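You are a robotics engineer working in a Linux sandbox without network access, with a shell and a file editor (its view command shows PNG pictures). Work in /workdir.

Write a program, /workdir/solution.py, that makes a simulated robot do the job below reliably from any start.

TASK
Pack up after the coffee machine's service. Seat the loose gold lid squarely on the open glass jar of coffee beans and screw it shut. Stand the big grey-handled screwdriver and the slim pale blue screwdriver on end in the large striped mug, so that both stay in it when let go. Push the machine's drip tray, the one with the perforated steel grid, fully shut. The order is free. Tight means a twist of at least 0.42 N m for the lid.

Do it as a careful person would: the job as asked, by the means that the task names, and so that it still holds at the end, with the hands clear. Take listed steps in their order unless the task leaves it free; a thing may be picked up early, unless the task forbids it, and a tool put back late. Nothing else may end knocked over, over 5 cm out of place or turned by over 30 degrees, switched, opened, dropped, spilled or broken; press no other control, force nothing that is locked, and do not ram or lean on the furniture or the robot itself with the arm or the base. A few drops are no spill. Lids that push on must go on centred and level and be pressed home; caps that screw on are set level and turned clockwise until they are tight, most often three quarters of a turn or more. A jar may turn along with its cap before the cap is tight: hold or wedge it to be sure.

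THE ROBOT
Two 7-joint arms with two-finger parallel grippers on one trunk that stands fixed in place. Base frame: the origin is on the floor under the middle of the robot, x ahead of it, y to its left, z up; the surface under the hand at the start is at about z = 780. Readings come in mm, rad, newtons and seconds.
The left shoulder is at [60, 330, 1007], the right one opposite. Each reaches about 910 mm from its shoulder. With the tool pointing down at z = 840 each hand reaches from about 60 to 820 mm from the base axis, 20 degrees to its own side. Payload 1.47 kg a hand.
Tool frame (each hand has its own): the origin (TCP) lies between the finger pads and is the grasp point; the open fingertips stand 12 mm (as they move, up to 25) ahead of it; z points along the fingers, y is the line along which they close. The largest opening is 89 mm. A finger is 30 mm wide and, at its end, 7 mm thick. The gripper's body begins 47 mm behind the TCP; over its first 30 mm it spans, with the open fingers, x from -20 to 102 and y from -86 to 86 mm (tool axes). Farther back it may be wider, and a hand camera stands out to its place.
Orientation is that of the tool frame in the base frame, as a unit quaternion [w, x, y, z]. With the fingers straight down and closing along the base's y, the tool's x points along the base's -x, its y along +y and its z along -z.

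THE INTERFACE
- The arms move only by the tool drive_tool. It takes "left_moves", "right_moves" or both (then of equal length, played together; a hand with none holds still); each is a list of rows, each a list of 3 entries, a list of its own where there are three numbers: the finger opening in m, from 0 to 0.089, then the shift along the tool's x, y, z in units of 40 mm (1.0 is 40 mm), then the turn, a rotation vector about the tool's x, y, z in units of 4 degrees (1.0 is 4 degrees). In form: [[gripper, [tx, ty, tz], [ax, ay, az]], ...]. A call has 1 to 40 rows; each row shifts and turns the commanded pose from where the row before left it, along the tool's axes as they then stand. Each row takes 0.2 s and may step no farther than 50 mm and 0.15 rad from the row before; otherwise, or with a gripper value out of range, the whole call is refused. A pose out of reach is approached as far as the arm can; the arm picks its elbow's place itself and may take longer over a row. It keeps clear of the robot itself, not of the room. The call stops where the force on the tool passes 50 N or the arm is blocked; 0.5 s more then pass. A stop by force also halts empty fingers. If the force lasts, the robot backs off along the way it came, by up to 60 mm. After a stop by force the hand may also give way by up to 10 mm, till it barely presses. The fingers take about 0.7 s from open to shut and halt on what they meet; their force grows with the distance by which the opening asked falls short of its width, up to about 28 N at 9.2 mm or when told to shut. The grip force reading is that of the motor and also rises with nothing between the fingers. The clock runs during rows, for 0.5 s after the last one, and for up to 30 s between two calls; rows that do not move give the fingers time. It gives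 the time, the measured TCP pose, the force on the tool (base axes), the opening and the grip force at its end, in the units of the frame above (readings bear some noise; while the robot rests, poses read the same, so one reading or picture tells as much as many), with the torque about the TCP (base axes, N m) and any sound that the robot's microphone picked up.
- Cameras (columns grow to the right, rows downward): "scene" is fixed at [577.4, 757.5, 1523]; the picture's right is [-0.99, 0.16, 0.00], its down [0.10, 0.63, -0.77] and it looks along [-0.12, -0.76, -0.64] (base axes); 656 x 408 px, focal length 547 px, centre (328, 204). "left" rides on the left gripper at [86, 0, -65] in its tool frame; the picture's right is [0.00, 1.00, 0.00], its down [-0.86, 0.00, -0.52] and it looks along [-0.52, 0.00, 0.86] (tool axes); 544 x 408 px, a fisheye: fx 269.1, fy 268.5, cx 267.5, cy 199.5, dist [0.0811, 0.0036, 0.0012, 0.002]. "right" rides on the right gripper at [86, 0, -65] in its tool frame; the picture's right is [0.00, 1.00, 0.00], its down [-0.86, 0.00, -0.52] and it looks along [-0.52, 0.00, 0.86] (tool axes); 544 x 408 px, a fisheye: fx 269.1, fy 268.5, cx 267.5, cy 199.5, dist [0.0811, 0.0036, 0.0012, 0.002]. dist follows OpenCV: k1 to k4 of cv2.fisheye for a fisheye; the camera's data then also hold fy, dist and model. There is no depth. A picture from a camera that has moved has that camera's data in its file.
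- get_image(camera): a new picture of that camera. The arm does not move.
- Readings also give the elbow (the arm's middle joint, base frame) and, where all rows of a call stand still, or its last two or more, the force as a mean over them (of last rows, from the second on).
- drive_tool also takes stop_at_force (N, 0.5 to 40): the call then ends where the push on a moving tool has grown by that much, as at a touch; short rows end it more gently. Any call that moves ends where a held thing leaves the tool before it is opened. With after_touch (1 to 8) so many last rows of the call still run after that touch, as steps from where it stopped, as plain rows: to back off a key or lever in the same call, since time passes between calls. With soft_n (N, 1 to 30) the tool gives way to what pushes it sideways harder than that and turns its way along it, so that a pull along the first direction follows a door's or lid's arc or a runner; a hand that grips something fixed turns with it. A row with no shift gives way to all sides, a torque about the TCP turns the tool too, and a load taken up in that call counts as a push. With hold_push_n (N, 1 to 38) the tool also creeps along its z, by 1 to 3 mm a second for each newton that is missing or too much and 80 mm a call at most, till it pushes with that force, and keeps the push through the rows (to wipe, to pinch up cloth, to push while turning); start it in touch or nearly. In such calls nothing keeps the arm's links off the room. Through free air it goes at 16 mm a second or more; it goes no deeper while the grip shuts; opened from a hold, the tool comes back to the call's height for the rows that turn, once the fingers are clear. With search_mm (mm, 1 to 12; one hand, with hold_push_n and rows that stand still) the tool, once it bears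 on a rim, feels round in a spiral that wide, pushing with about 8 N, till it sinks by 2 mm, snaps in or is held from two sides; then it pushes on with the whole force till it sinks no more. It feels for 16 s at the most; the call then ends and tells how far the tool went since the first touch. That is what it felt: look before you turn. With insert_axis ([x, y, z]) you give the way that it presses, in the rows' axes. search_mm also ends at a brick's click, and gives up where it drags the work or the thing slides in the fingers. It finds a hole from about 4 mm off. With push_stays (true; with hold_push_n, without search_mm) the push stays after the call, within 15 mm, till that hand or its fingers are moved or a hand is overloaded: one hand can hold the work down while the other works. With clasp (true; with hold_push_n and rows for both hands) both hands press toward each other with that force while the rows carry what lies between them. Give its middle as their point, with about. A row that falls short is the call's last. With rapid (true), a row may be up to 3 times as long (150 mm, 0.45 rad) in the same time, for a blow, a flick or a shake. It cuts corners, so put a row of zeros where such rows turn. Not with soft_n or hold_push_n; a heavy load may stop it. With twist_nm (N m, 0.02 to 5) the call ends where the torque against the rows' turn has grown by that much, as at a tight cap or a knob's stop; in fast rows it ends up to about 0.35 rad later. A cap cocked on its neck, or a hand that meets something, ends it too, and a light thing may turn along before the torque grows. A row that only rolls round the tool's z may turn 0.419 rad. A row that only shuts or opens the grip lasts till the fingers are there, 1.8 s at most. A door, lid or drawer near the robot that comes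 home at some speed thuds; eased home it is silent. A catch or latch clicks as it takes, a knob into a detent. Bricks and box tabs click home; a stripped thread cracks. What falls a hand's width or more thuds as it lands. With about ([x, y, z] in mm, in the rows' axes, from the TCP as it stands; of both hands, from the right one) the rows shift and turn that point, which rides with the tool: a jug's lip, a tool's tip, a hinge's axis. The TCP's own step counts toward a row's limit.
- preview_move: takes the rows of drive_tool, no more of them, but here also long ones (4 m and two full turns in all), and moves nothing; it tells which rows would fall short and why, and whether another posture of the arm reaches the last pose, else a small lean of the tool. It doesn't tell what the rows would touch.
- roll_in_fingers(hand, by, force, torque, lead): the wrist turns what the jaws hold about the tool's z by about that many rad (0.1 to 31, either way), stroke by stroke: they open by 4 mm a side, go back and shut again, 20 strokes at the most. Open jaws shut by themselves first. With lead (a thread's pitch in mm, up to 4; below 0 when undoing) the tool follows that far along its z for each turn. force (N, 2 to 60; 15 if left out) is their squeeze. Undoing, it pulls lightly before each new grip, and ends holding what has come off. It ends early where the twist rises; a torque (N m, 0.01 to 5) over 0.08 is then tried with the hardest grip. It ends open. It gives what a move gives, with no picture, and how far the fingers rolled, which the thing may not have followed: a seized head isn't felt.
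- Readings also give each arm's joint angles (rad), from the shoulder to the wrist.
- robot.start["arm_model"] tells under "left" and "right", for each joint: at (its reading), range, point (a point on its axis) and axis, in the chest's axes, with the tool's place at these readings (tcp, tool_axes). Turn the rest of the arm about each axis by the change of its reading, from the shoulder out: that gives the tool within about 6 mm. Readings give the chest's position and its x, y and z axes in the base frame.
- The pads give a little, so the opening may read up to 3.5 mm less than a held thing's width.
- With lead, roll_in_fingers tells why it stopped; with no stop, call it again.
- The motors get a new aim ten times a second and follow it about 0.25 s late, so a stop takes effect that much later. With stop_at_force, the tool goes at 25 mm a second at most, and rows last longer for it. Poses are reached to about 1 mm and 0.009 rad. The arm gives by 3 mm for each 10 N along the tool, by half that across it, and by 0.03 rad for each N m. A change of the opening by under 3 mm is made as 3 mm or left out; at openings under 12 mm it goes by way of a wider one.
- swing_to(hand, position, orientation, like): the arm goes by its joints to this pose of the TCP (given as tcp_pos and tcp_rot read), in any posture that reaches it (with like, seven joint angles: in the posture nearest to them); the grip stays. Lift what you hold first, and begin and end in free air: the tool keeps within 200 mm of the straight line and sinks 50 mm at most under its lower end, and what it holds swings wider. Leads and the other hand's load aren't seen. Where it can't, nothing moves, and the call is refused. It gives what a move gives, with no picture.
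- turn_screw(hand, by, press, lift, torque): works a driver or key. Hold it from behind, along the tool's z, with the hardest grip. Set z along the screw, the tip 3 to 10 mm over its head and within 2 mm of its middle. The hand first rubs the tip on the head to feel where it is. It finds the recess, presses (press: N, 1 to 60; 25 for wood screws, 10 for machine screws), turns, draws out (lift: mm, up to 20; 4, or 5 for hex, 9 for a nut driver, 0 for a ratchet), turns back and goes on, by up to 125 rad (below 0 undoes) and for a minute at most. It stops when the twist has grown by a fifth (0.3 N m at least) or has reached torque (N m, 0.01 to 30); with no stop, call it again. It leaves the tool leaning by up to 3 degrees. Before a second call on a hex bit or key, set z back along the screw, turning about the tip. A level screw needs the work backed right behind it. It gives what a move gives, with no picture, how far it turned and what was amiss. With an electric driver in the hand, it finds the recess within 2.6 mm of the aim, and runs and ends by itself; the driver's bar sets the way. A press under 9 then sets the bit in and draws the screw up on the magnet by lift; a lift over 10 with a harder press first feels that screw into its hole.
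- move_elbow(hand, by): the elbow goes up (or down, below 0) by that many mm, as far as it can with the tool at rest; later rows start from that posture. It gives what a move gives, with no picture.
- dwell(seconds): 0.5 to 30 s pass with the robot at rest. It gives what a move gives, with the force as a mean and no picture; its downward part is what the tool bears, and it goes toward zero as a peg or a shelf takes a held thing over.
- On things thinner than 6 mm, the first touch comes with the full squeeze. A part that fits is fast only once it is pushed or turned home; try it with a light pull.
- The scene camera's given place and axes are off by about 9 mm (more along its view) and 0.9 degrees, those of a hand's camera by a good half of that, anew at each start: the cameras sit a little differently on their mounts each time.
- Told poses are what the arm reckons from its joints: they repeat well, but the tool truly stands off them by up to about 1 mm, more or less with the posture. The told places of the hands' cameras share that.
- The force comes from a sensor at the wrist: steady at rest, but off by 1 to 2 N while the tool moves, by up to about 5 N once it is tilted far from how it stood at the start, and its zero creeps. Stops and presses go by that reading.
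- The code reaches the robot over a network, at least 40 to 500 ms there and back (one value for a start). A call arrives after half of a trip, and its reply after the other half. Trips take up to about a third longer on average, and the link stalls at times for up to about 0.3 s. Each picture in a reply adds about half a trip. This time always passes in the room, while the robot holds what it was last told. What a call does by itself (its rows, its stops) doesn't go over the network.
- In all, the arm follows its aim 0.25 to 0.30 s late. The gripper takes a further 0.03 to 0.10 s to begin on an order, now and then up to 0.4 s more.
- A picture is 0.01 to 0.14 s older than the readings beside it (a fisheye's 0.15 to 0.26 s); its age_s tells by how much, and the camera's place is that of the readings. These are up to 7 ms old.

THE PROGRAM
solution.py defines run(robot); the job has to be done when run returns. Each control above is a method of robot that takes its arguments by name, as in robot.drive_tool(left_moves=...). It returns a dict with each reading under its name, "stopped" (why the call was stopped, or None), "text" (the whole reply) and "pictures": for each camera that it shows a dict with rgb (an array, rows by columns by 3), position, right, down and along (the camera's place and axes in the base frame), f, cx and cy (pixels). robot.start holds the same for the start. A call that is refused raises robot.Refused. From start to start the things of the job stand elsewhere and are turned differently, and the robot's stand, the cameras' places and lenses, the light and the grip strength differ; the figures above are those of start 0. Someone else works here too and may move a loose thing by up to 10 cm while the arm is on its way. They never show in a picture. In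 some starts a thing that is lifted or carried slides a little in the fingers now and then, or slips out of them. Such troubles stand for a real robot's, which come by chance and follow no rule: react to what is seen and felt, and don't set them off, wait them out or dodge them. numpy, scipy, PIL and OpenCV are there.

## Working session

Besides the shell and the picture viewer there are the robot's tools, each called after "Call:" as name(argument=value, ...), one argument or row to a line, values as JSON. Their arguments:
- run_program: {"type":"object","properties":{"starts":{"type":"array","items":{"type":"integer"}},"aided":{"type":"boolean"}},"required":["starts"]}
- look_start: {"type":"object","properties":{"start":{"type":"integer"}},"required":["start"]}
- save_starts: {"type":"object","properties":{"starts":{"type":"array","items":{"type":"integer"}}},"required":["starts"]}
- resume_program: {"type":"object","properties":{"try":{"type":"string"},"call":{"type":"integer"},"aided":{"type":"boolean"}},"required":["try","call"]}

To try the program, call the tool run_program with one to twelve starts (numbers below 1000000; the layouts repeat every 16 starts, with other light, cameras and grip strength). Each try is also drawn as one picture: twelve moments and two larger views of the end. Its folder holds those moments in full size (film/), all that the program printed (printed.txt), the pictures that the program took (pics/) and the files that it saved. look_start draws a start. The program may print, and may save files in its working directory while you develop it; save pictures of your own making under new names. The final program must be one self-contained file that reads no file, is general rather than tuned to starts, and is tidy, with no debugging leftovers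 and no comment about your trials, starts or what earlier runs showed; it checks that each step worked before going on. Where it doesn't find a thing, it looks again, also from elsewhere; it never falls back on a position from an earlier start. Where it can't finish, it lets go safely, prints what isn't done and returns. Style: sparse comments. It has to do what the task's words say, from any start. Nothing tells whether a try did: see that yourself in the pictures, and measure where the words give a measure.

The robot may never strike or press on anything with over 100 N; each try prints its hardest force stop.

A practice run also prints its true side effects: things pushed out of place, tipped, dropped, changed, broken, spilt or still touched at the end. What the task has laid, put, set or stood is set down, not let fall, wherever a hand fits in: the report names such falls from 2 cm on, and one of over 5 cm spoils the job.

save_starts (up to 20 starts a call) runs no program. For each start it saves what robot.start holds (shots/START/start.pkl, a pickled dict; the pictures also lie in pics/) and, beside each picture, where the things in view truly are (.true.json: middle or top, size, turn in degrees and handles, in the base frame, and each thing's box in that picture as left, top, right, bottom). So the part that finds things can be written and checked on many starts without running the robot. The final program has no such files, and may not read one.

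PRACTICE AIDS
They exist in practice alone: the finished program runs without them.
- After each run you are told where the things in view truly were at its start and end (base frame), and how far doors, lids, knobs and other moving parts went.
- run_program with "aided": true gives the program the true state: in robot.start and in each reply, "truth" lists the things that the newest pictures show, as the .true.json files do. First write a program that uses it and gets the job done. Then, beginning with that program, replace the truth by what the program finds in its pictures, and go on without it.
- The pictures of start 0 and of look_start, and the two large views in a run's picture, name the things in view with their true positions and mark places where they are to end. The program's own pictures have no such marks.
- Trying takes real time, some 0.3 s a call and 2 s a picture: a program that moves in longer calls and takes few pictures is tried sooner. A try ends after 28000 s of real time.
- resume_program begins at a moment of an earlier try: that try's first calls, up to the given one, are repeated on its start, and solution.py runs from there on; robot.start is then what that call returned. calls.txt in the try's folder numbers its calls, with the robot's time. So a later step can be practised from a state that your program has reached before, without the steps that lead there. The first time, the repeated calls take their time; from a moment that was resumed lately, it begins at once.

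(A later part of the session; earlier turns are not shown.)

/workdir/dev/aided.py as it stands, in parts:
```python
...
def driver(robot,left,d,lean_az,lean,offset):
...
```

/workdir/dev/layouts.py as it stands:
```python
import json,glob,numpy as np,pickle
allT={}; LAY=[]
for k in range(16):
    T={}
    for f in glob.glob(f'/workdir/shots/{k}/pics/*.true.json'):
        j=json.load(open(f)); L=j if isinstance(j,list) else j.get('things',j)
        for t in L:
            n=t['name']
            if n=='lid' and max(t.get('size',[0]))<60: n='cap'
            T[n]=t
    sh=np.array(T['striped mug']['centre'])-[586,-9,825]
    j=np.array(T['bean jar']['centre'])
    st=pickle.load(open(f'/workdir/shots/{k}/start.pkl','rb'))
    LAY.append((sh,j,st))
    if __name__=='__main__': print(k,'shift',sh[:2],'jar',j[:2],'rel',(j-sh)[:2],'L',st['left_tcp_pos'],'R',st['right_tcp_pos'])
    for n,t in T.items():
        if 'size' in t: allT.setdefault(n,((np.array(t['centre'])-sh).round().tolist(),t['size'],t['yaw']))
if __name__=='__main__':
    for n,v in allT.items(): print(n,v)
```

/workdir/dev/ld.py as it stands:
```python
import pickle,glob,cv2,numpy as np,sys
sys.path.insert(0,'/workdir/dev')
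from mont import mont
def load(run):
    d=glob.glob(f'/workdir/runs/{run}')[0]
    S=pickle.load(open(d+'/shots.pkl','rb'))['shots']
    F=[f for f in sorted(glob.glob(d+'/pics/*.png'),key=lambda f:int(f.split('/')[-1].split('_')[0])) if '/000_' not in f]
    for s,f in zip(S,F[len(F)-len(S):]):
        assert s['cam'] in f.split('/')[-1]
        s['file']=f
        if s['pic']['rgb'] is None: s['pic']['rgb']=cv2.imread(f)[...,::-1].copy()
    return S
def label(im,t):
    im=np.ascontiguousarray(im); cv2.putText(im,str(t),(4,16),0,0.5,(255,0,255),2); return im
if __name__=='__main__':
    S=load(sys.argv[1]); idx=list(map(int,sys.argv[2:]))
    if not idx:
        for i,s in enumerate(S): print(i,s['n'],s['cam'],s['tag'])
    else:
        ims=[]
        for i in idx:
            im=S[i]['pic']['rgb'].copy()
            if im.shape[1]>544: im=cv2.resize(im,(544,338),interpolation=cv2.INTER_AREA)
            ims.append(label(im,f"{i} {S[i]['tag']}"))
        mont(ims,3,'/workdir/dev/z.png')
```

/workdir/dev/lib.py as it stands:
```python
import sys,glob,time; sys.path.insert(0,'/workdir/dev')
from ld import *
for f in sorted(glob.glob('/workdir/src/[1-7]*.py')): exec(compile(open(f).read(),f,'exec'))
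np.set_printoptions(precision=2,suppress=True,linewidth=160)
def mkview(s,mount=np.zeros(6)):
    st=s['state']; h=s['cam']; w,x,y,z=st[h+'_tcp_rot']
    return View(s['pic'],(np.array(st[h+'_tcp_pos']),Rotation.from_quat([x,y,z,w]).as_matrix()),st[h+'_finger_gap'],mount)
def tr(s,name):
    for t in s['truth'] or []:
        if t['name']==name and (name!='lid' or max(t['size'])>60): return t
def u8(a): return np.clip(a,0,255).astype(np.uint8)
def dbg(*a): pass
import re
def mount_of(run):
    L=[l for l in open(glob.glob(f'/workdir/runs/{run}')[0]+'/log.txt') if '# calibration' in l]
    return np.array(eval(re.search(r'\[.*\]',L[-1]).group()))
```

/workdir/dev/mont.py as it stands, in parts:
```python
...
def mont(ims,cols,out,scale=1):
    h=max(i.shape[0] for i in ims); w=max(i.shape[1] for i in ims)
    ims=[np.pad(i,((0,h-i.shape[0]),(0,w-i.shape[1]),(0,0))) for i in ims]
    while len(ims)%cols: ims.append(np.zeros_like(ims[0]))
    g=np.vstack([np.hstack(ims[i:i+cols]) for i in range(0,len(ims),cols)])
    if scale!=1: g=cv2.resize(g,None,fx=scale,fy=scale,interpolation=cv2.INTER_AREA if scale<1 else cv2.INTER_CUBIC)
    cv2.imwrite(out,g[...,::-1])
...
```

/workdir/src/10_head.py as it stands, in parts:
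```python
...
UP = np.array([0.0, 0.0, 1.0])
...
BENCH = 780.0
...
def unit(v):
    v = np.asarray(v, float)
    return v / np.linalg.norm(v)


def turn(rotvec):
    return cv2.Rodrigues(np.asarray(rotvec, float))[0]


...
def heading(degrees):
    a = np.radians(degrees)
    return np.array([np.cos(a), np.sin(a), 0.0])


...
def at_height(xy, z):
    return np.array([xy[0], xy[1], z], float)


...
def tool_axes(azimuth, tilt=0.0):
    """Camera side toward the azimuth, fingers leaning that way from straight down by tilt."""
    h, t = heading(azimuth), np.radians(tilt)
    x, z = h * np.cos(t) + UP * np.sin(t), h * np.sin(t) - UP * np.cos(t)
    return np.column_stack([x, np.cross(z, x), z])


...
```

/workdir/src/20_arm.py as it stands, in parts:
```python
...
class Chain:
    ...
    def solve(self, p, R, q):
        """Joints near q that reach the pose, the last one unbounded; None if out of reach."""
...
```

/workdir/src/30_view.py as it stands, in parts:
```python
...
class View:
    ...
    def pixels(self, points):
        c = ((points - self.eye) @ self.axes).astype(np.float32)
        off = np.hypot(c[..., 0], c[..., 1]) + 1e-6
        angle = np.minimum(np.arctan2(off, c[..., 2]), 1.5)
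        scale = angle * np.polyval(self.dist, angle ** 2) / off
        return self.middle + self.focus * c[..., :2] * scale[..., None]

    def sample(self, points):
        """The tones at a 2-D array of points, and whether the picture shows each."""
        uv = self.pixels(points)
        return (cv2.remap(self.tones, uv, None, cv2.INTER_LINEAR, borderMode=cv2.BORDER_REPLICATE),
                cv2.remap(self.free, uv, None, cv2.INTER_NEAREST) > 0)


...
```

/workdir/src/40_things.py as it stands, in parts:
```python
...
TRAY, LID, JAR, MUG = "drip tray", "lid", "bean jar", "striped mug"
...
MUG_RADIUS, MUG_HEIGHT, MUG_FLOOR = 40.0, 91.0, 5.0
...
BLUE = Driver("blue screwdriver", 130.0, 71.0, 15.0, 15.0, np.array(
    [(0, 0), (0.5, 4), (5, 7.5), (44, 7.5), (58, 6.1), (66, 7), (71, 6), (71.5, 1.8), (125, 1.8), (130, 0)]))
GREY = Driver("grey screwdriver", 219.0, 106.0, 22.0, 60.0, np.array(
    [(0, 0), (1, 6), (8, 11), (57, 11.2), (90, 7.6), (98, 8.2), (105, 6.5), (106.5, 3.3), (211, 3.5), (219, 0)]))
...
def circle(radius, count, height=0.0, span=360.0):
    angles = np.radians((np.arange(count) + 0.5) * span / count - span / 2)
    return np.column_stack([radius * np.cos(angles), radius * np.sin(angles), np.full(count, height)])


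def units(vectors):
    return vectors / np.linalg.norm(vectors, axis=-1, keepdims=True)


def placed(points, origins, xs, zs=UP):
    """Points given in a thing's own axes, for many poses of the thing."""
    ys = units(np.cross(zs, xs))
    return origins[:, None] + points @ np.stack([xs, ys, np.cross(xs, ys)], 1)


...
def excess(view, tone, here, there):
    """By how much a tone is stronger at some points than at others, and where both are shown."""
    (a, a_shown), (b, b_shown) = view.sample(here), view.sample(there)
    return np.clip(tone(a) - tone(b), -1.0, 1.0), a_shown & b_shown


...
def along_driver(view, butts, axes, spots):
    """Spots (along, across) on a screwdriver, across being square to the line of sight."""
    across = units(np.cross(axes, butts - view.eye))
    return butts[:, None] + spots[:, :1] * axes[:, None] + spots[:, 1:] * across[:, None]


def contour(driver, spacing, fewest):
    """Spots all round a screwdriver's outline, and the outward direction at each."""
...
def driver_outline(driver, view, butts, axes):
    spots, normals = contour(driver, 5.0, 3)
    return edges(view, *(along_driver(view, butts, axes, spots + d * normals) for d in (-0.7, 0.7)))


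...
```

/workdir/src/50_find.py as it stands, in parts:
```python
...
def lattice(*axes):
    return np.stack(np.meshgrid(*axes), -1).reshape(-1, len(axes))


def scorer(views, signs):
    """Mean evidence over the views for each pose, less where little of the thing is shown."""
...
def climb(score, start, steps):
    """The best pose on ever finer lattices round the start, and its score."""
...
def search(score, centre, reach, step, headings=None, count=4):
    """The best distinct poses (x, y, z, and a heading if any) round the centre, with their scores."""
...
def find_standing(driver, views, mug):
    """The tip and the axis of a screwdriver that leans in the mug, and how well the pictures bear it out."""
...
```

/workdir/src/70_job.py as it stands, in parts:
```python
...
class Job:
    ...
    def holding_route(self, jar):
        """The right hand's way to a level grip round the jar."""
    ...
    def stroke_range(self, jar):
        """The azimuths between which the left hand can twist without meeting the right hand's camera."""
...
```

```bash
cd /workdir && cat > dev/mv.py <<'EOF'
import sys,glob,pickle,numpy as np
for d in sorted(glob.glob(f'/workdir/runs/{sys.argv[1]}*')):
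    S=pickle.load(open(d+'/shots.pkl','rb'))['shots']; P={}
    for i,s in enumerate(S):
        for t in s['truth'] or []:
            n=t['name']
            if n=='lid' and max(t['size'])<60: n='cap'
            P.setdefault(n,[]).append((i,np.array(t['centre'])))
    mug=P['striped mug'][0][1]; out=[]
    for n,v in P.items():
        if n in('lid','blue screwdriver','grey screwdriver'): out.append(f"{n[:4]}{(v[0][1]-mug)[:2].astype(int).tolist()}")
        elif n not in ('drip tray','drip grid','grounds box'):
            for (i,a),(j,b) in zip(v,v[1:]):
                if np.linalg.norm(a-b)>7: out.append(f"{n} {i}->{j} {a} {b}")
    print(d.split('/')[-1],*out[:12])
EOF
python3 dev/mv.py 01[345]; ls runs/015_start100; cat runs/015_start100/calls.txt | head -5
```

```text
013_start0 grey[213, 179] blue[102, 153] lid[-206, 179] espresso cup 6->6 [630. 450. 808.] [710. 500. 808.] espresso cup 6->7 [710. 500. 808.] [630. 450. 808.] espresso cup 12->12 [630. 450. 808.] [710. 500. 808.] espresso cup 12->13 [710. 500. 808.] [630. 450. 808.] espresso cup 13->13 [630. 450. 808.] [710. 500. 808.] espresso cup 13->14 [710. 500. 808.] [630. 450. 808.] espresso cup 14->14 [630. 450. 808.] [710. 500. 808.] espresso cup 14->15 [710. 500. 808.] [630. 450. 808.] espresso cup 15->15 [630. 450. 808.] [710. 500. 808.]
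014_start17 grey[213, 179] blue[102, 153] lid[-206, 179] espresso cup 6->6 [680. 450. 808.] [760. 500. 808.] espresso cup 6->7 [760. 500. 808.] [680. 450. 808.] espresso cup 21->21 [680. 450. 808.] [760. 500. 808.] espresso cup 21->23 [760. 500. 808.] [680. 450. 808.] espresso cup 27->27 [680. 450. 808.] [760. 500. 808.]
014_start22 grey[213, 179] blue[102, 153] lid[-206, 179] espresso cup 20->20 [580. 500. 808.] [660. 550. 808.]
014_start26 grey[213, 179] blue[102, 153] lid[-206, 179] espresso cup 10->10 [630. 450. 808.] [710. 500. 808.] espresso cup 10->11 [710. 500. 808.] [630. 450. 808.] espresso cup 11->11 [630. 450. 808.] [710. 500. 808.] espresso cup 11->12 [710. 500. 808.] [630. 450. 808.] espresso cup 12->12 [630. 450. 808.] [710. 500. 808.] espresso cup 12->13 [710. 500. 808.] [630. 450. 808.] espresso cup 13->13 [630. 450. 808.] [710. 500. 808.] espresso cup 13->14 [710. 500. 808.] [630. 450. 808.] espresso cup 14->14 [630. 450. 808.] [710. 500. 808.]
015_start100 grey[213, 179] blue[102, 153] lid[-206, 179] espresso cup 14->14 [580. 500. 808.] [660. 550. 808.]
015_start101 grey[213, 179] blue[102, 153] lid[-206, 179] espresso cup 6->6 [630. 450. 808.] [710. 500. 808.] espresso cup 6->7 [710. 500. 808.] [630. 450. 808.]
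015_start102 grey[213, 179] blue[102, 153] lid[-206, 179] espresso cup 15->15 [580. 500. 808.] [660. 550. 808.]
015_start103 grey[213, 179] blue[102, 153] lid[-206, 179] espresso cup 15->15 [580. 450. 808.] [660. 500. 808.]
015_start104 grey[213, 179] blue[102, 153] lid[-206, 179] espresso cup 17->17 [630. 500. 808.] [710. 550. 808.] espresso cup 17->18 [710. 550. 808.] [630. 500. 808.] espresso cup 18->18 [630. 500. 808.] [710. 550. 808.] espresso cup 18->19 [710. 550. 808.] [630. 500. 808.] espresso cup 19->19 [630. 500. 808.] [710. 550. 808.]
015_start105 grey[213, 179] blue[102, 153] lid[-206, 179] espresso cup 12->12 [630. 450. 808.] [710. 500. 808.] espresso cup 12->13 [710. 500. 808.] [630. 450. 808.] espresso cup 13->13 [630. 450. 808.] [710. 500. 808.] espresso cup 13->14 [710. 500. 808.] [630. 450. 808.] espresso cup 14->14 [630. 450. 808.] [710. 500. 808.] espresso cup 14->15 [710. 500. 808.] [630. 450. 808.] espresso cup 15->15 [630. 450. 808.] [710. 500. 808.] casing screw 15->15 [607. 687. 782.] [636. 669. 782.]
015_start106 grey[213, 179] blue[102, 153] lid[-206, 179] espresso cup 6->6 [630. 450. 808.] [710. 500. 808.] espresso cup 6->7 [710. 500. 808.] [630. 450. 808.] espresso cup 10->10 [630. 450. 808.] [710. 500. 808.] espresso cup 10->11 [710. 500. 808.] [630. 450. 808.] espresso cup 11->11 [630. 450. 808.] [710. 500. 808.] espresso cup 11->12 [710. 500. 808.] [630. 450. 808.] espresso cup 12->12 [630. 450. 808.] [710. 500. 808.] espresso cup 12->13 [710. 500. 808.] [630. 450. 808.] espresso cup 13->13 [630. 450. 808.] [710. 500. 808.]
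015_start107 grey[213, 179] blue[102, 153] lid[-206, 179] espresso cup 6->6 [580. 450. 808.] [660. 500. 808.] espresso cup 6->8 [660. 500. 808.] [580. 450. 808.]
calls.txt
film
film.png
log.txt
pics
printed.txt
shots.pkl
solution.py
1 1.0 s drive_tool
2 3.0 s drive_tool
3 3.0 s get_image
4 5.1 s drive_tool
5 6.8 s drive_tool
```

```bash
cd /workdir && grep "# grey" runs/015_start104/log.txt runs/015_start100/log.txt runs/015_start102/log.txt | cut -d: -f2 | head -12; cat > dev/t3.py <<'EOF'
from lib import *
ims=[]
for run in sys.argv[1:]:
    S=load(run); m=mount_of(run); I=[s for s in S if s['tag'].endswith('inspect_mug')][-2:]
    t=tr(I[0],'striped mug'); mug=at_height(np.array(t['centre'])-16.5*heading(t['yaw']),871)
    V=[mkview(s,m) for s in I]
    b,a,sc=find_standing(GREY,V,mug); t=tr(I[-1],GREY.name)
    print(run,sc,b+a*GREY.length/2,t['centre'],t['yaw'],t['tilt'])
    for s,v in zip(I,V):
        im=s['pic']['rgb'].copy()
        sp,_=contour(GREY,5,2)
        uv=v.pixels(along_driver(v,b[None],a[None],sp))[0]
        c=v.pixels((mug+40*UP)[None])[0].astype(int)
        im2=cv2.resize(im,None,fx=1.3,fy=1.3)
        for u in uv: cv2.circle(im2,tuple((u*1.3).astype(int)),1,(255,0,0),-1)
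        c=(c*1.3).astype(int)
        im2=np.pad(im2,((200,200),(200,200),(0,0)))[c[1]+50:c[1]+400,c[0]+80:c[0]+430]
        ims.append(im2)
mont(ims,4,'/workdir/dev/z.png')
EOF
cd dev && python3 t3.py 015_start102 015_start104
```

```text
   # grey screwdriver [619.58, 185.06, 791.0, 10.8] 0.21 [0.05, 0.06]
   # grey screwdriver [689.6, 215.28, 791.0, 2.12] 0.47 [0.25, 0.26]
   # grey screwdriver [689.6, 215.28, 791.0, 2.12] 0.47 [0.34, 0.37]
   # grey screwdriver [689.6, 215.28, 791.0, 2.12] 0.47 [0.37, 0.38]
   # grey screwdriver [689.6, 215.28, 791.0, 2.12] 0.47 [0.37, 0.38]
   # grey screwdriver [687.02, 213.06, 791.0, 2.44] 0.5 [0.32, 0.41]
   # grey screwdriver [685.7, 215.0, 791.0, 2.64] 0.68 [0.18, 0.21]
   # grey screwdriver [681.82, 213.12, 791.0, 3.08] 0.69 [0.0, 0.0]
   # grey screwdriver [638.32, 209.7, 791.0, 3.56] 0.36 [0.21, 0.24]
   # grey screwdriver [637.32, 213.92, 791.0, 2.04] 0.68 [0.24, 0.37]
   # grey screwdriver [636.44, 213.96, 791.0, 2.16] 0.77 [0.46, 0.48]
   # grey screwdriver [632.34, 212.38, 791.0, 361.8] 0.68 [0.0, 0.05]
015_start102 0.3838547796655733 [566.7   74.45 872.46] [570.0, 77.0, 872.0] 42.0 98
015_start104 0.5196545265185145 [637.32  50.39 875.82] [633.0, 54.0, 872.0] -5.0 55
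```

View /workdir/dev/z.png

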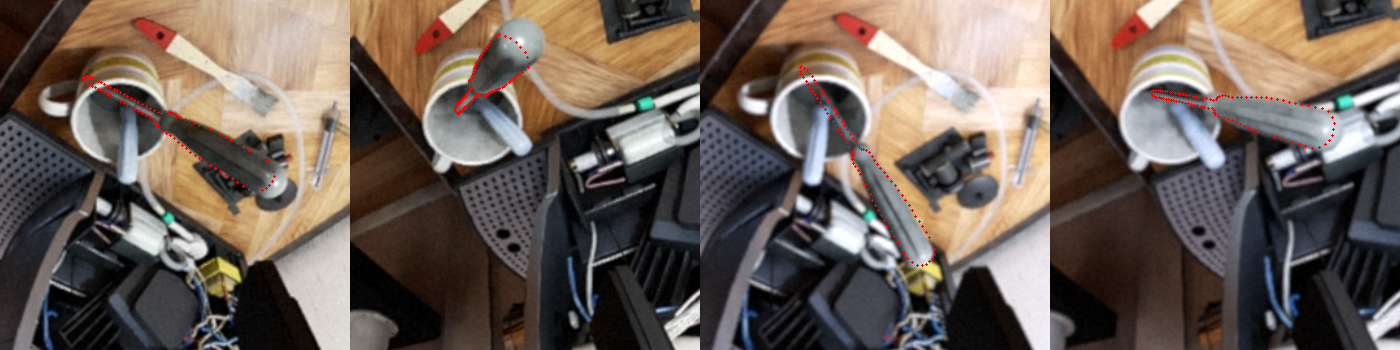

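```bash
cd /workdir && cat > dev/t4.py <<'EOF'
from lib import *
ims=[]
for run in ('015_start102','015_start104','015_start107'):
    S=load(run); m=mount_of(run); I=[s for s in S if s['tag']=='stand_driver']
    for s in (I[1],I[3]):
        ims.append(cv2.resize(s['pic']['rgb'],None,fx=0.75,fy=0.75,interpolation=cv2.INTER_AREA))
mont(ims[0::2]+ims[1::2],3,'/workdir/dev/z.png')
EOF
cd dev && python3 t4.py
```

```text
(no output)
```

View /workdir/dev/z.png

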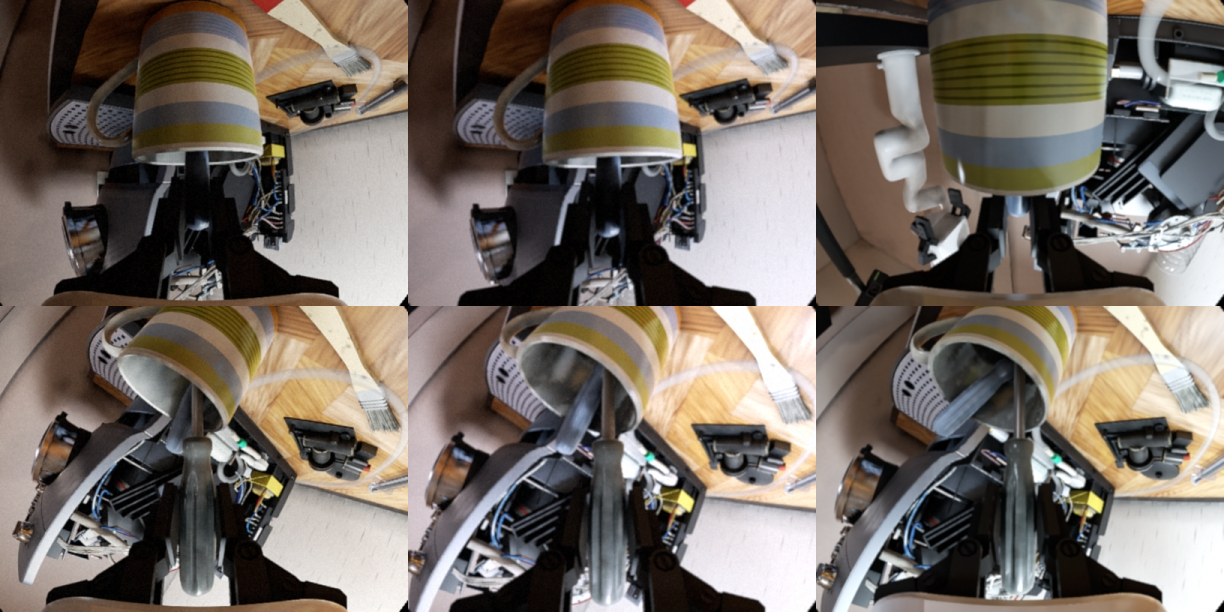

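```bash
cd /workdir && cat > dev/t4.py <<'EOF'
from lib import *
def mug_stripes(view, rims):
    xs = units((view.eye - rims) * [1, 1, 0] + 1e-6)
    yellow, plain = (placed(np.vstack([circle(MUG_RADIUS, 8, z - MUG_HEIGHT, 110) for z in heights]), rims, xs)
                     for heights in ((46, 56, 83), (35, 66, 74)))
    return excess(view, golden, yellow, plain)
for d in sorted(glob.glob('/workdir/runs/01[345]*')):
    run=d.split('/')[-1]
    S=load(run); m=mount_of(run); I=[s for s in S if s['tag']=='stand_driver']; out=[]
    for s in I:
        v=mkview(s,m)
        if v.hand[0][2]>BENCH+160 or (v.hand[0][2]>BENCH+150 and 0): continue
        t=tr(s,'striped mug'); mug=at_height(np.array(t['centre'])-16.5*heading(t['yaw']),871)
        sc=scorer([v],mug_stripes)
        f=search(sc,mug,60,6)
        far=sc(mug+np.vstack([circle(r,24) for r in (40,55,70,100)])).max()
        out+=[(f[0][0]-mug)[:2].round().tolist(),round(f[0][1],2),round(float(sc(mug[None])[0]),2),round(float(far),2),'|']
    if run=='015_start102':
        s=I[1]; v=mkview(s,m); x=units((v.eye-mug)*[1,1,0]); z=np.arange(4,92,3)
        print(dict(zip(z.tolist(),(v.sample((at_height(mug,780)+40*x+z[:,None]*UP)[None])[0][0,:,1]*100).astype(int).tolist())))
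    print(run,*out)
EOF
cd dev && python3 t4.py
```

```text
013_start0 [2.0, -3.0] 1.0 0.98 0.47 | [2.0, -3.0] 1.0 1.0 0.31 |
014_start17 [-2.0, -4.0] 1.0 1.0 0.43 | [3.0, -5.0] 0.99 0.89 0.51 |
014_start22 [0.0, -2.0] 1.0 0.99 0.33 | [3.0, -3.0] 1.0 1.0 0.55 |
014_start26 [4.0, -2.0] 1.0 0.94 0.29 | [3.0, -1.0] 1.0 0.95 0.51 |
015_start100 [2.0, -4.0] 1.0 1.0 0.33 | [3.0, -3.0] 1.0 0.76 0.54 |
015_start101 [1.0, -1.0] 1.0 0.99 0.39 | [2.0, -0.0] 1.0 0.9 0.45 |
{4: -8, 7: 4, 10: 6, 13: 0, 16: -6, 19: -7, 22: -5, 25: -6, 28: -7, 31: -5, 34: -3, 37: -5, 40: 4, 43: 36, 46: 31, 49: 36, 52: 35, 55: 45, 58: 45, 61: -2, 64: -3, 67: -3, 70: -5, 73: -4, 76: -1, 79: -3, 82: 24, 85: 25, 88: 22, 91: -2}
015_start102 [0.0, -3.0] 1.0 1.0 0.3 | [-0.0, -3.0] 1.0 1.0 0.57 |
015_start103 [1.0, -2.0] 1.0 0.94 0.6 | [4.0, -2.0] 0.9 0.63 0.27 |
015_start104 [1.0, -3.0] 1.0 1.0 0.32 | [-1.0, -1.0] 0.96 0.92 0.27 |
015_start105 [-1.0, -1.0] 1.0 1.0 0.65 | [3.0, -1.0] 0.99 0.83 0.49 |
015_start106 [2.0, 0.0] 1.0 1.0 0.33 | [-1.0, -0.0] 1.0 1.0 0.17 |
015_start107 [-1.0, -3.0] 1.0 0.95 0.48 | [1.0, -0.0] 1.0 0.99 0.14 |
```

```bash
cd /workdir && for r in 100 101 102 103 104 105 106 107; do grep "# lid fit" runs/015_start$r/log.txt | sed 's/ *# lid fit //; s/\] \([0-9.]*\) .*/] \1/; s/0\.0,/0,/g; s/0\.0\]/0]/; s/, /,/g' | tr '\n' ' '; echo; done; grep -A14 "# seat" runs/015_start101/log.txt | cut -c1-190
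```

```text
[0,0.18,0,0,0] 0.74 [-1.41,0,-0.54,0,-0.24] 0.76 [0,0.3,0,0,0] 0.72 [0.12,0.24,-0.18,-0.24,-0.48] 0.72 [-0.3,1.45,0,0,0] 0.72 [0.12,0.24,-0.18,-0.48,-0.24] 0.75 
[0.24,-0.76,0,0,0] 0.67 [-0.9,0,1.98,0,-2.04] 0.63 [2.5,1.75,0,0,0] 0.72 [0.12,0,-0.36,-0.24,-0.36] 0.81 [2.5,1.75,0,0,0] 0.75 [0,0.12,0,0,-0.24] 0.81 
[-0.8,2.2,0,0,0] 0.65 [-1.23,0,-0.54,0,-3.08] 0.52 [2.5,-3.55,0,0,0] 0.61 [0,0,-0.18,-0.12,-0.36] 0.7 [3.55,-4.0,0,0,0] 0.64 [-0.24,-0.12,0.18,-0.24,-0.24] 0.75 
[0,0.18,0,0,0] 0.71 [1.23,0,0.27,0,-0.36] 0.8 [1.5,0.3,0,0,0] 0.77 [-0.12,0,0,0.24,0] 0.8 [0.75,2.2,0,0,0] 0.78 [-0.18,-0.12,0.27,0,0.24] 0.84 
[0.36,0.7,0,0,0] 0.62 [-0.9,0,-0.6,0,-0.36] 0.69 [1.5,-1.5,0,0,0] 0.68 [-0.12,-0.12,0,-0.24,0] 0.73 [2.5,-1.45,0,0,0] 0.71 [-0.3,-0.18,0.27,-0.36,0] 0.77 
[0.36,1.18,0,0,0] 0.75 [0,0,-0.45,0,-0.6] 0.65 [1.05,-2.05,0,0,0] 0.65 [-0.42,0,0.45,0.24,0.24] 0.71 [2.05,-2.2,0,0,0] 0.66 [-0.52,-0.18,0.78,-0.36,0.12] 0.77 
[-0.36,1.3,0,0,0] 0.65 [0.63,0,-0.45,0,-0.84] 0.65 [-0.3,-1.75,0,0,0] 0.69 [0.18,-0.18,-0.45,-0.96,-0.36] 0.75 [-0.45,-0.6,0,0,0] 0.76 [0.18,-0.3,-0.45,-1.2,-0.24] 0.78 
[-0.84,0.18,0,0,0] 0.66 [-1.08,0,0.18,0,0] 0.7 [1.2,0,0,0,0] 0.75 [0.24,0,-0.18,0.24,-0.24] 0.78 [1.45,0,0,0,0] 0.76 [-0.12,0.12,0.45,-0.24,0] 0.81 
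   # seat [0.63, -0.71, 6.62]
41 pic 12 left close_jar/seat_lid
   @ held lid [2.2, 0.3, 12.8] at [307.0, 274.0, 906.0] 6.0 1
42 80.3 close_jar/seat_lid l [310.4, 269.8, 909.7] F [-0.1, 0.4, 0.0] T [-0.07, -0.05, 0.02] gap 70.8 28.1 e 356 j7 2.482 the left tool went since the first touch: [1.8, -2.2, -9.0] stopped 
   # searched [2.83, -3.11, -2.48]
43 pic 13 left close_jar/seat_lid
   @ held lid [1.8, -0.1, 12.7] at [309.0, 271.0, 897.0] 5.0 0
44 81.6 close_jar/seat_lid/grip l [310.4, 269.8, 909.7] F [-0.1, 0.4, -0.2] T [-0.07, -0.04, 0.01] gap 81.7 0.1 e 356 j7 2.482
45 82.8 close_jar/screw_lid l [310.4, 269.2, 912.2] F [0.3, 0.2, -0.3] T [-0.04, 0.01, 0.0] gap 88.8 0.1 e 355 j7 2.508
46 pic 14 left close_jar/screw_lid/lid_on_jar
   # lid fit [2.5, 1.75, 0.0, 0.0, 0.0] 0.72 [309.8, 271.73, 904.49] [0.0, 0.0, 1.0]
   # lid fit [0.12, 0.0, -0.36, -0.24, -0.36] 0.81 [309.72, 271.82, 904.85] [-0.01, 0.0, 1.0]
47 86.5 close_jar/screw_lid/swing r [302.2, 103.4, 976.9] F [-0.5, 0.3, -0.4] T [-0.06, 0.03, -0.11] gap 88.8 0.0 e -336 j7 -2.639
48 88.3 close_jar/screw_lid r [304.9, 158.0, 858.6] F [-0.8, 0.2, -0.3] T [-0.09, 0.03, -0.13] gap 88.8 0.1 e -199 j7 -2.822
49 89.7 close_jar/screw_lid/settle r [307.0, 217.2, 848.1] F [-0.6, 0.3, -0.3] T [-0.09, 0.03, -0.12] gap 88.8 0.0 e -165 j7 -2.808
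```

```bash
cd /workdir && ls shots | head -30 | tr '\n' ' '; cat > dev/t5.py <<'EOF'
from lib import *
from layouts import LAY
print(LAY if len(str(LAY))<1500 else str(LAY)[:1500])
class Rb:
    start=pickle.load(open('/workdir/shots/0/start.pkl','rb')); Refused=RuntimeError
j=Job(Rb); j.room.machine=(np.array([510.,-200,780]),heading(0))
j.room.seen[MUG]=np.array([600.,0,871])
for y in range(540,40,-50):
    row=''
    for x in range(200,680,50):
        jar=np.array([x,y,884.]); j.room.seen[JAR]=jar
        j.left.p,j.left.R=at_height(jar,980),tool_axes(30)
        q=j.left.chain.solve(j.left.p,j.left.R,np.array([0.3,-0.3,-0.2,1.8,0,1.6,0.5]))
        if q is None: row+=' ?'; continue
        j.left.reply=dict(j.left.reply); j.left.reply['left_joint angles']=q
        try: j.holding_route(jar)
        except Trouble: row+=' R'; continue
        try: j.stroke_range(jar); row+=' .'
        except Trouble: row+=' L'
    print(y,row)
EOF
cd dev && python3 t5.py
```

```text
0 1 10 11 12 13 14 15 2 3 4 5 6 7 8 9 [(array([0., 0., 0.]), array([405., 309., 839.]), {'stopped': None, 'text': 'time_s: 0.0\nleft_tcp_pos: [333.6, 204.2, 1182.7]\nleft_tcp_rot: [0.0, 0.001, 1.0, 0.0]\nleft_ft_force: [0.0, 0.0, 0.0]\nleft_ft_torque: [0.0, 0.0, 0.0]\nleft_finger_gap: 88.9\nleft_grip_force: 0.1\nleft_joint angles: [0.812, -0.531, -0.237, 1.887, -0.122, 1.772, -2.56]\nleft_elbow: [-3.1, 413.9, 1285.0]\nright_tcp_pos: [482.6, -94.3, 1158.5]\nright_tcp_rot: [0.001, 0.001, 1.0, 0.001]\nright_ft_force: [0.0, 0.0, 0.0]\nright_ft_torque: [0.0, 0.0, 0.0]\nright_finger_gap: 88.9\nright_grip_force: 0.1\nright_joint angles: [0.3, 0.075, 0.223, 1.401, -0.017, 1.665, -2.618]\nright_elbow: [126.0, -297.1, 1294.9]\nchest position: [-0.0, -0.1, 1007.0]\nchest axes: [[1.0, -0.0004, 0.0], [0.0004, 1.0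, 0.0], [0.0, 0.0, 1.0]]', 'time_s': 0.0, 'left_tcp_pos': [333.6, 204.2, 1182.7], 'left_tcp_rot': [0.0, 0.001, 1.0, 0.0], 'left_ft_force': [0.0, 0.0, 0.0], 'left_ft_torque': [0.0, 0.0, 0.0], 'left_finger_gap': 88.9, 'left_grip_force': 0.1, 'left_joint angles': [0.812, -0.531, -0.237, 1.887, -0.122, 1.772, -2.56], 'left_elbow': [-3.1, 413.9, 1285.0], 'right_tcp_pos': [482.6, -94.3, 1158.5], 'right_tcp_rot': [0.001, 0.001, 1.0, 0.001], 'right_ft_force': [0.0, 0.0, 0.0], 'right_ft_torque': [0.0, 0.0, 0.0], 'right_finger_gap': 88.9, 'right_grip_force': 0.1, 'right_joint angles': [0.3, 0.075, 0.223, 1.401, -0.017, 1.665, -2.618], 'right_elbow': [126.0, -297.1, 1294.9], 'chest position': [-0.0, -0.1, 1007.0], 'chest axes': 
540  . . R R R R R R R R
490  . . . . . R R R R R
440  . . . . . . . R R R
390  . . . . . . . . R R
340  . . . . . . . . . .
290  . . . . . . . . . .
240  . . . . . . . . . .
190  . . . . . . . . R R
140  . . . . . . . . R R
90  . . . . . . . R R R
```

```bash
cd /workdir && cat > dev/t6.py <<'EOF'
from lib import *
def fit_held(driver, view, butt, axis):
    p, R = view.hand
    frame = np.array([axis, [0, 1, 0], np.cross(axis, [0, 1, 0])])

    def place(moves):
        angles = np.radians(moves[:, 3:])
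        axes = np.cos(angles) * frame[0] + np.sin(angles) * frame[2]
        return butt + moves[:, :3] @ frame + driver.grip * (axis - axes), axes

    def signs(view, moves):
        butts, axes = place(moves)
        return driver_outline(driver, view, p + butts @ R.T, axes @ R.T)
    outline = scorer([view], signs)
    score=lambda moves: outline(moves) - PR * np.linalg.norm(moves, axis=1)
    moves = lattice(np.arange(-18, 19, 3), np.arange(-2,2.1,1), np.arange(-9, 10, 3), np.arange(-16, 17, 4))
    move, value = max((climb(score, m, [1.2, 0.4, 1.2, 1.5]) for m in moves[np.argsort(-score(moves))[:4]]),key=lambda f:f[1])
    return [part[0] for part in place(move[None])], move, value
PR=float(sys.argv[1])
rng=np.random.default_rng(0)
for d in sorted(glob.glob('/workdir/runs/015*')):
    run=d.split('/')[-1]
    S=load(run); m=mount_of(run); out=[]
    G=[s for s in S if s['tag']=='stand_driver/take_driver']
    M=[s for s in S if s['tag']=='stand_driver/sight']
    for D,g,s in zip((BLUE,GREY),G[0::2],M):
        v=mkview(g,m); p,R=v.hand; t=tr(g,D.name); u=-heading(t['yaw'])
        butt=(at_height(t['centre'],780+D.width/2)-u*D.length/2-p)@R*[1,0,1]; axis=unit(u@R*[1,0,1]); tip=butt+D.length*axis
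        for pert in (0,1):
            a=turn([0,np.radians(rng.choice([-8,8])*pert),0])@axis; b=butt+D.grip*(axis-a)+pert*np.array([rng.choice([-6,6]),0,rng.choice([-4,4])])
            t0=time.time(); (b2,a2),mv,val=fit_held(D,mkview(s,m),b,a)
            out+=[(b2+D.length*a2-tip)[[0,2]].round().astype(int).tolist(),round(val,2)]
        out.append('|')
    print(run,*out,round(time.time()-t0,2))
EOF
cd dev && python3 t6.py 0.002
```

```text
015_start100 [-3, -3] 0.67 [-4, -1] 0.67 | [-1, -5] 0.82 [-1, -5] 0.81 | 0.44
015_start101 [0, -3] 0.72 [0, -3] 0.7 | [7, -9] 0.83 [9, -13] 0.84 | 0.38
015_start102 [-2, -3] 0.71 [-3, -2] 0.7 | [-2, -1] 0.82 [-5, 3] 0.8 | 0.29
015_start103 [-2, -1] 0.77 [-2, -1] 0.76 | [1, -5] 0.86 [1, -6] 0.84 | 0.34
015_start104 [-4, 2] 0.67 [-4, 2] 0.66 | [3, -9] 0.74 [3, -11] 0.73 | 0.3
015_start105 [-1, -4] 0.72 [-3, 0] 0.72 | [0, -5] 0.85 [1, -6] 0.84 | 0.37
015_start106 [0, -4] 0.75 [0, -5] 0.73 | [4, -11] 0.79 [4, -12] 0.79 | 0.29
015_start107 [0, -5] 0.76 [-4, 16] 0.76 | [2, -7] 0.76 [1, -3] 0.74 | 0.35
```

```bash
cd /workdir/dev && sed -i "s#M=\[s for s in S if s\['tag'\]=='stand_driver/sight'\]#M=[s for s in S if s['tag']=='stand_driver'][0::2]#" t6.py && python3 t6.py 0.002;  python3 t6.py 0.004
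```

```text
015_start100 [-1, -4] 0.82 [-4, 2] 0.81 | [-4, 3] 0.82 [5, -15] 0.81 | 0.38
015_start101 [0, -5] 0.84 [0, -4] 0.83 | [6, -15] 0.84 [7, -15] 0.84 | 0.51
015_start102 [-2, -4] 0.88 [-2, -4] 0.88 | [-1, -2] 0.81 [-1, -1] 0.79 | 0.39
015_start103 [0, -4] 0.86 [-3, 2] 0.85 | [1, -6] 0.84 [2, -6] 0.82 | 0.38
015_start104 [-3, -1] 0.8 [-3, -1] 0.79 | [4, -11] 0.76 [4, -11] 0.75 | 0.37
015_start105 [-1, -2] 0.86 [-2, -3] 0.87 | [5, -16] 0.79 [5, -16] 0.79 | 0.38
015_start106 [0, -4] 0.82 [0, -4] 0.8 | [12, -29] 0.77 [11, -27] 0.78 | 0.38
015_start107 [-1, 3] 0.64 [-1, 4] 0.63 | [8, -19] 0.76 [9, -20] 0.75 | 0.39
015_start100 [-1, -4] 0.81 [-4, 2] 0.8 | [-4, 3] 0.81 [5, -15] 0.78 | 0.41
015_start101 [0, -4] 0.83 [2, -9] 0.8 | [7, -16] 0.81 [13, -28] 0.82 | 0.4
015_start102 [-2, -4] 0.86 [-2, -4] 0.84 | [-3, 2] 0.79 [0, -4] 0.76 | 0.38
015_start103 [0, -4] 0.85 [-3, 2] 0.83 | [2, -7] 0.82 [2, -6] 0.79 | 0.39
015_start104 [-2, -2] 0.79 [-3, 0] 0.77 | [4, -11] 0.74 [4, -11] 0.72 | 0.42
015_start105 [-1, -2] 0.85 [-1, -3] 0.85 | [5, -16] 0.78 [5, -16] 0.78 | 0.43
015_start106 [0, -5] 0.81 [0, -5] 0.77 | [7, -20] 0.75 [11, -27] 0.75 | 0.28
015_start107 [-1, 3] 0.63 [-1, 4] 0.62 | [8, -19] 0.73 [8, -17] 0.71 | 0.3
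```

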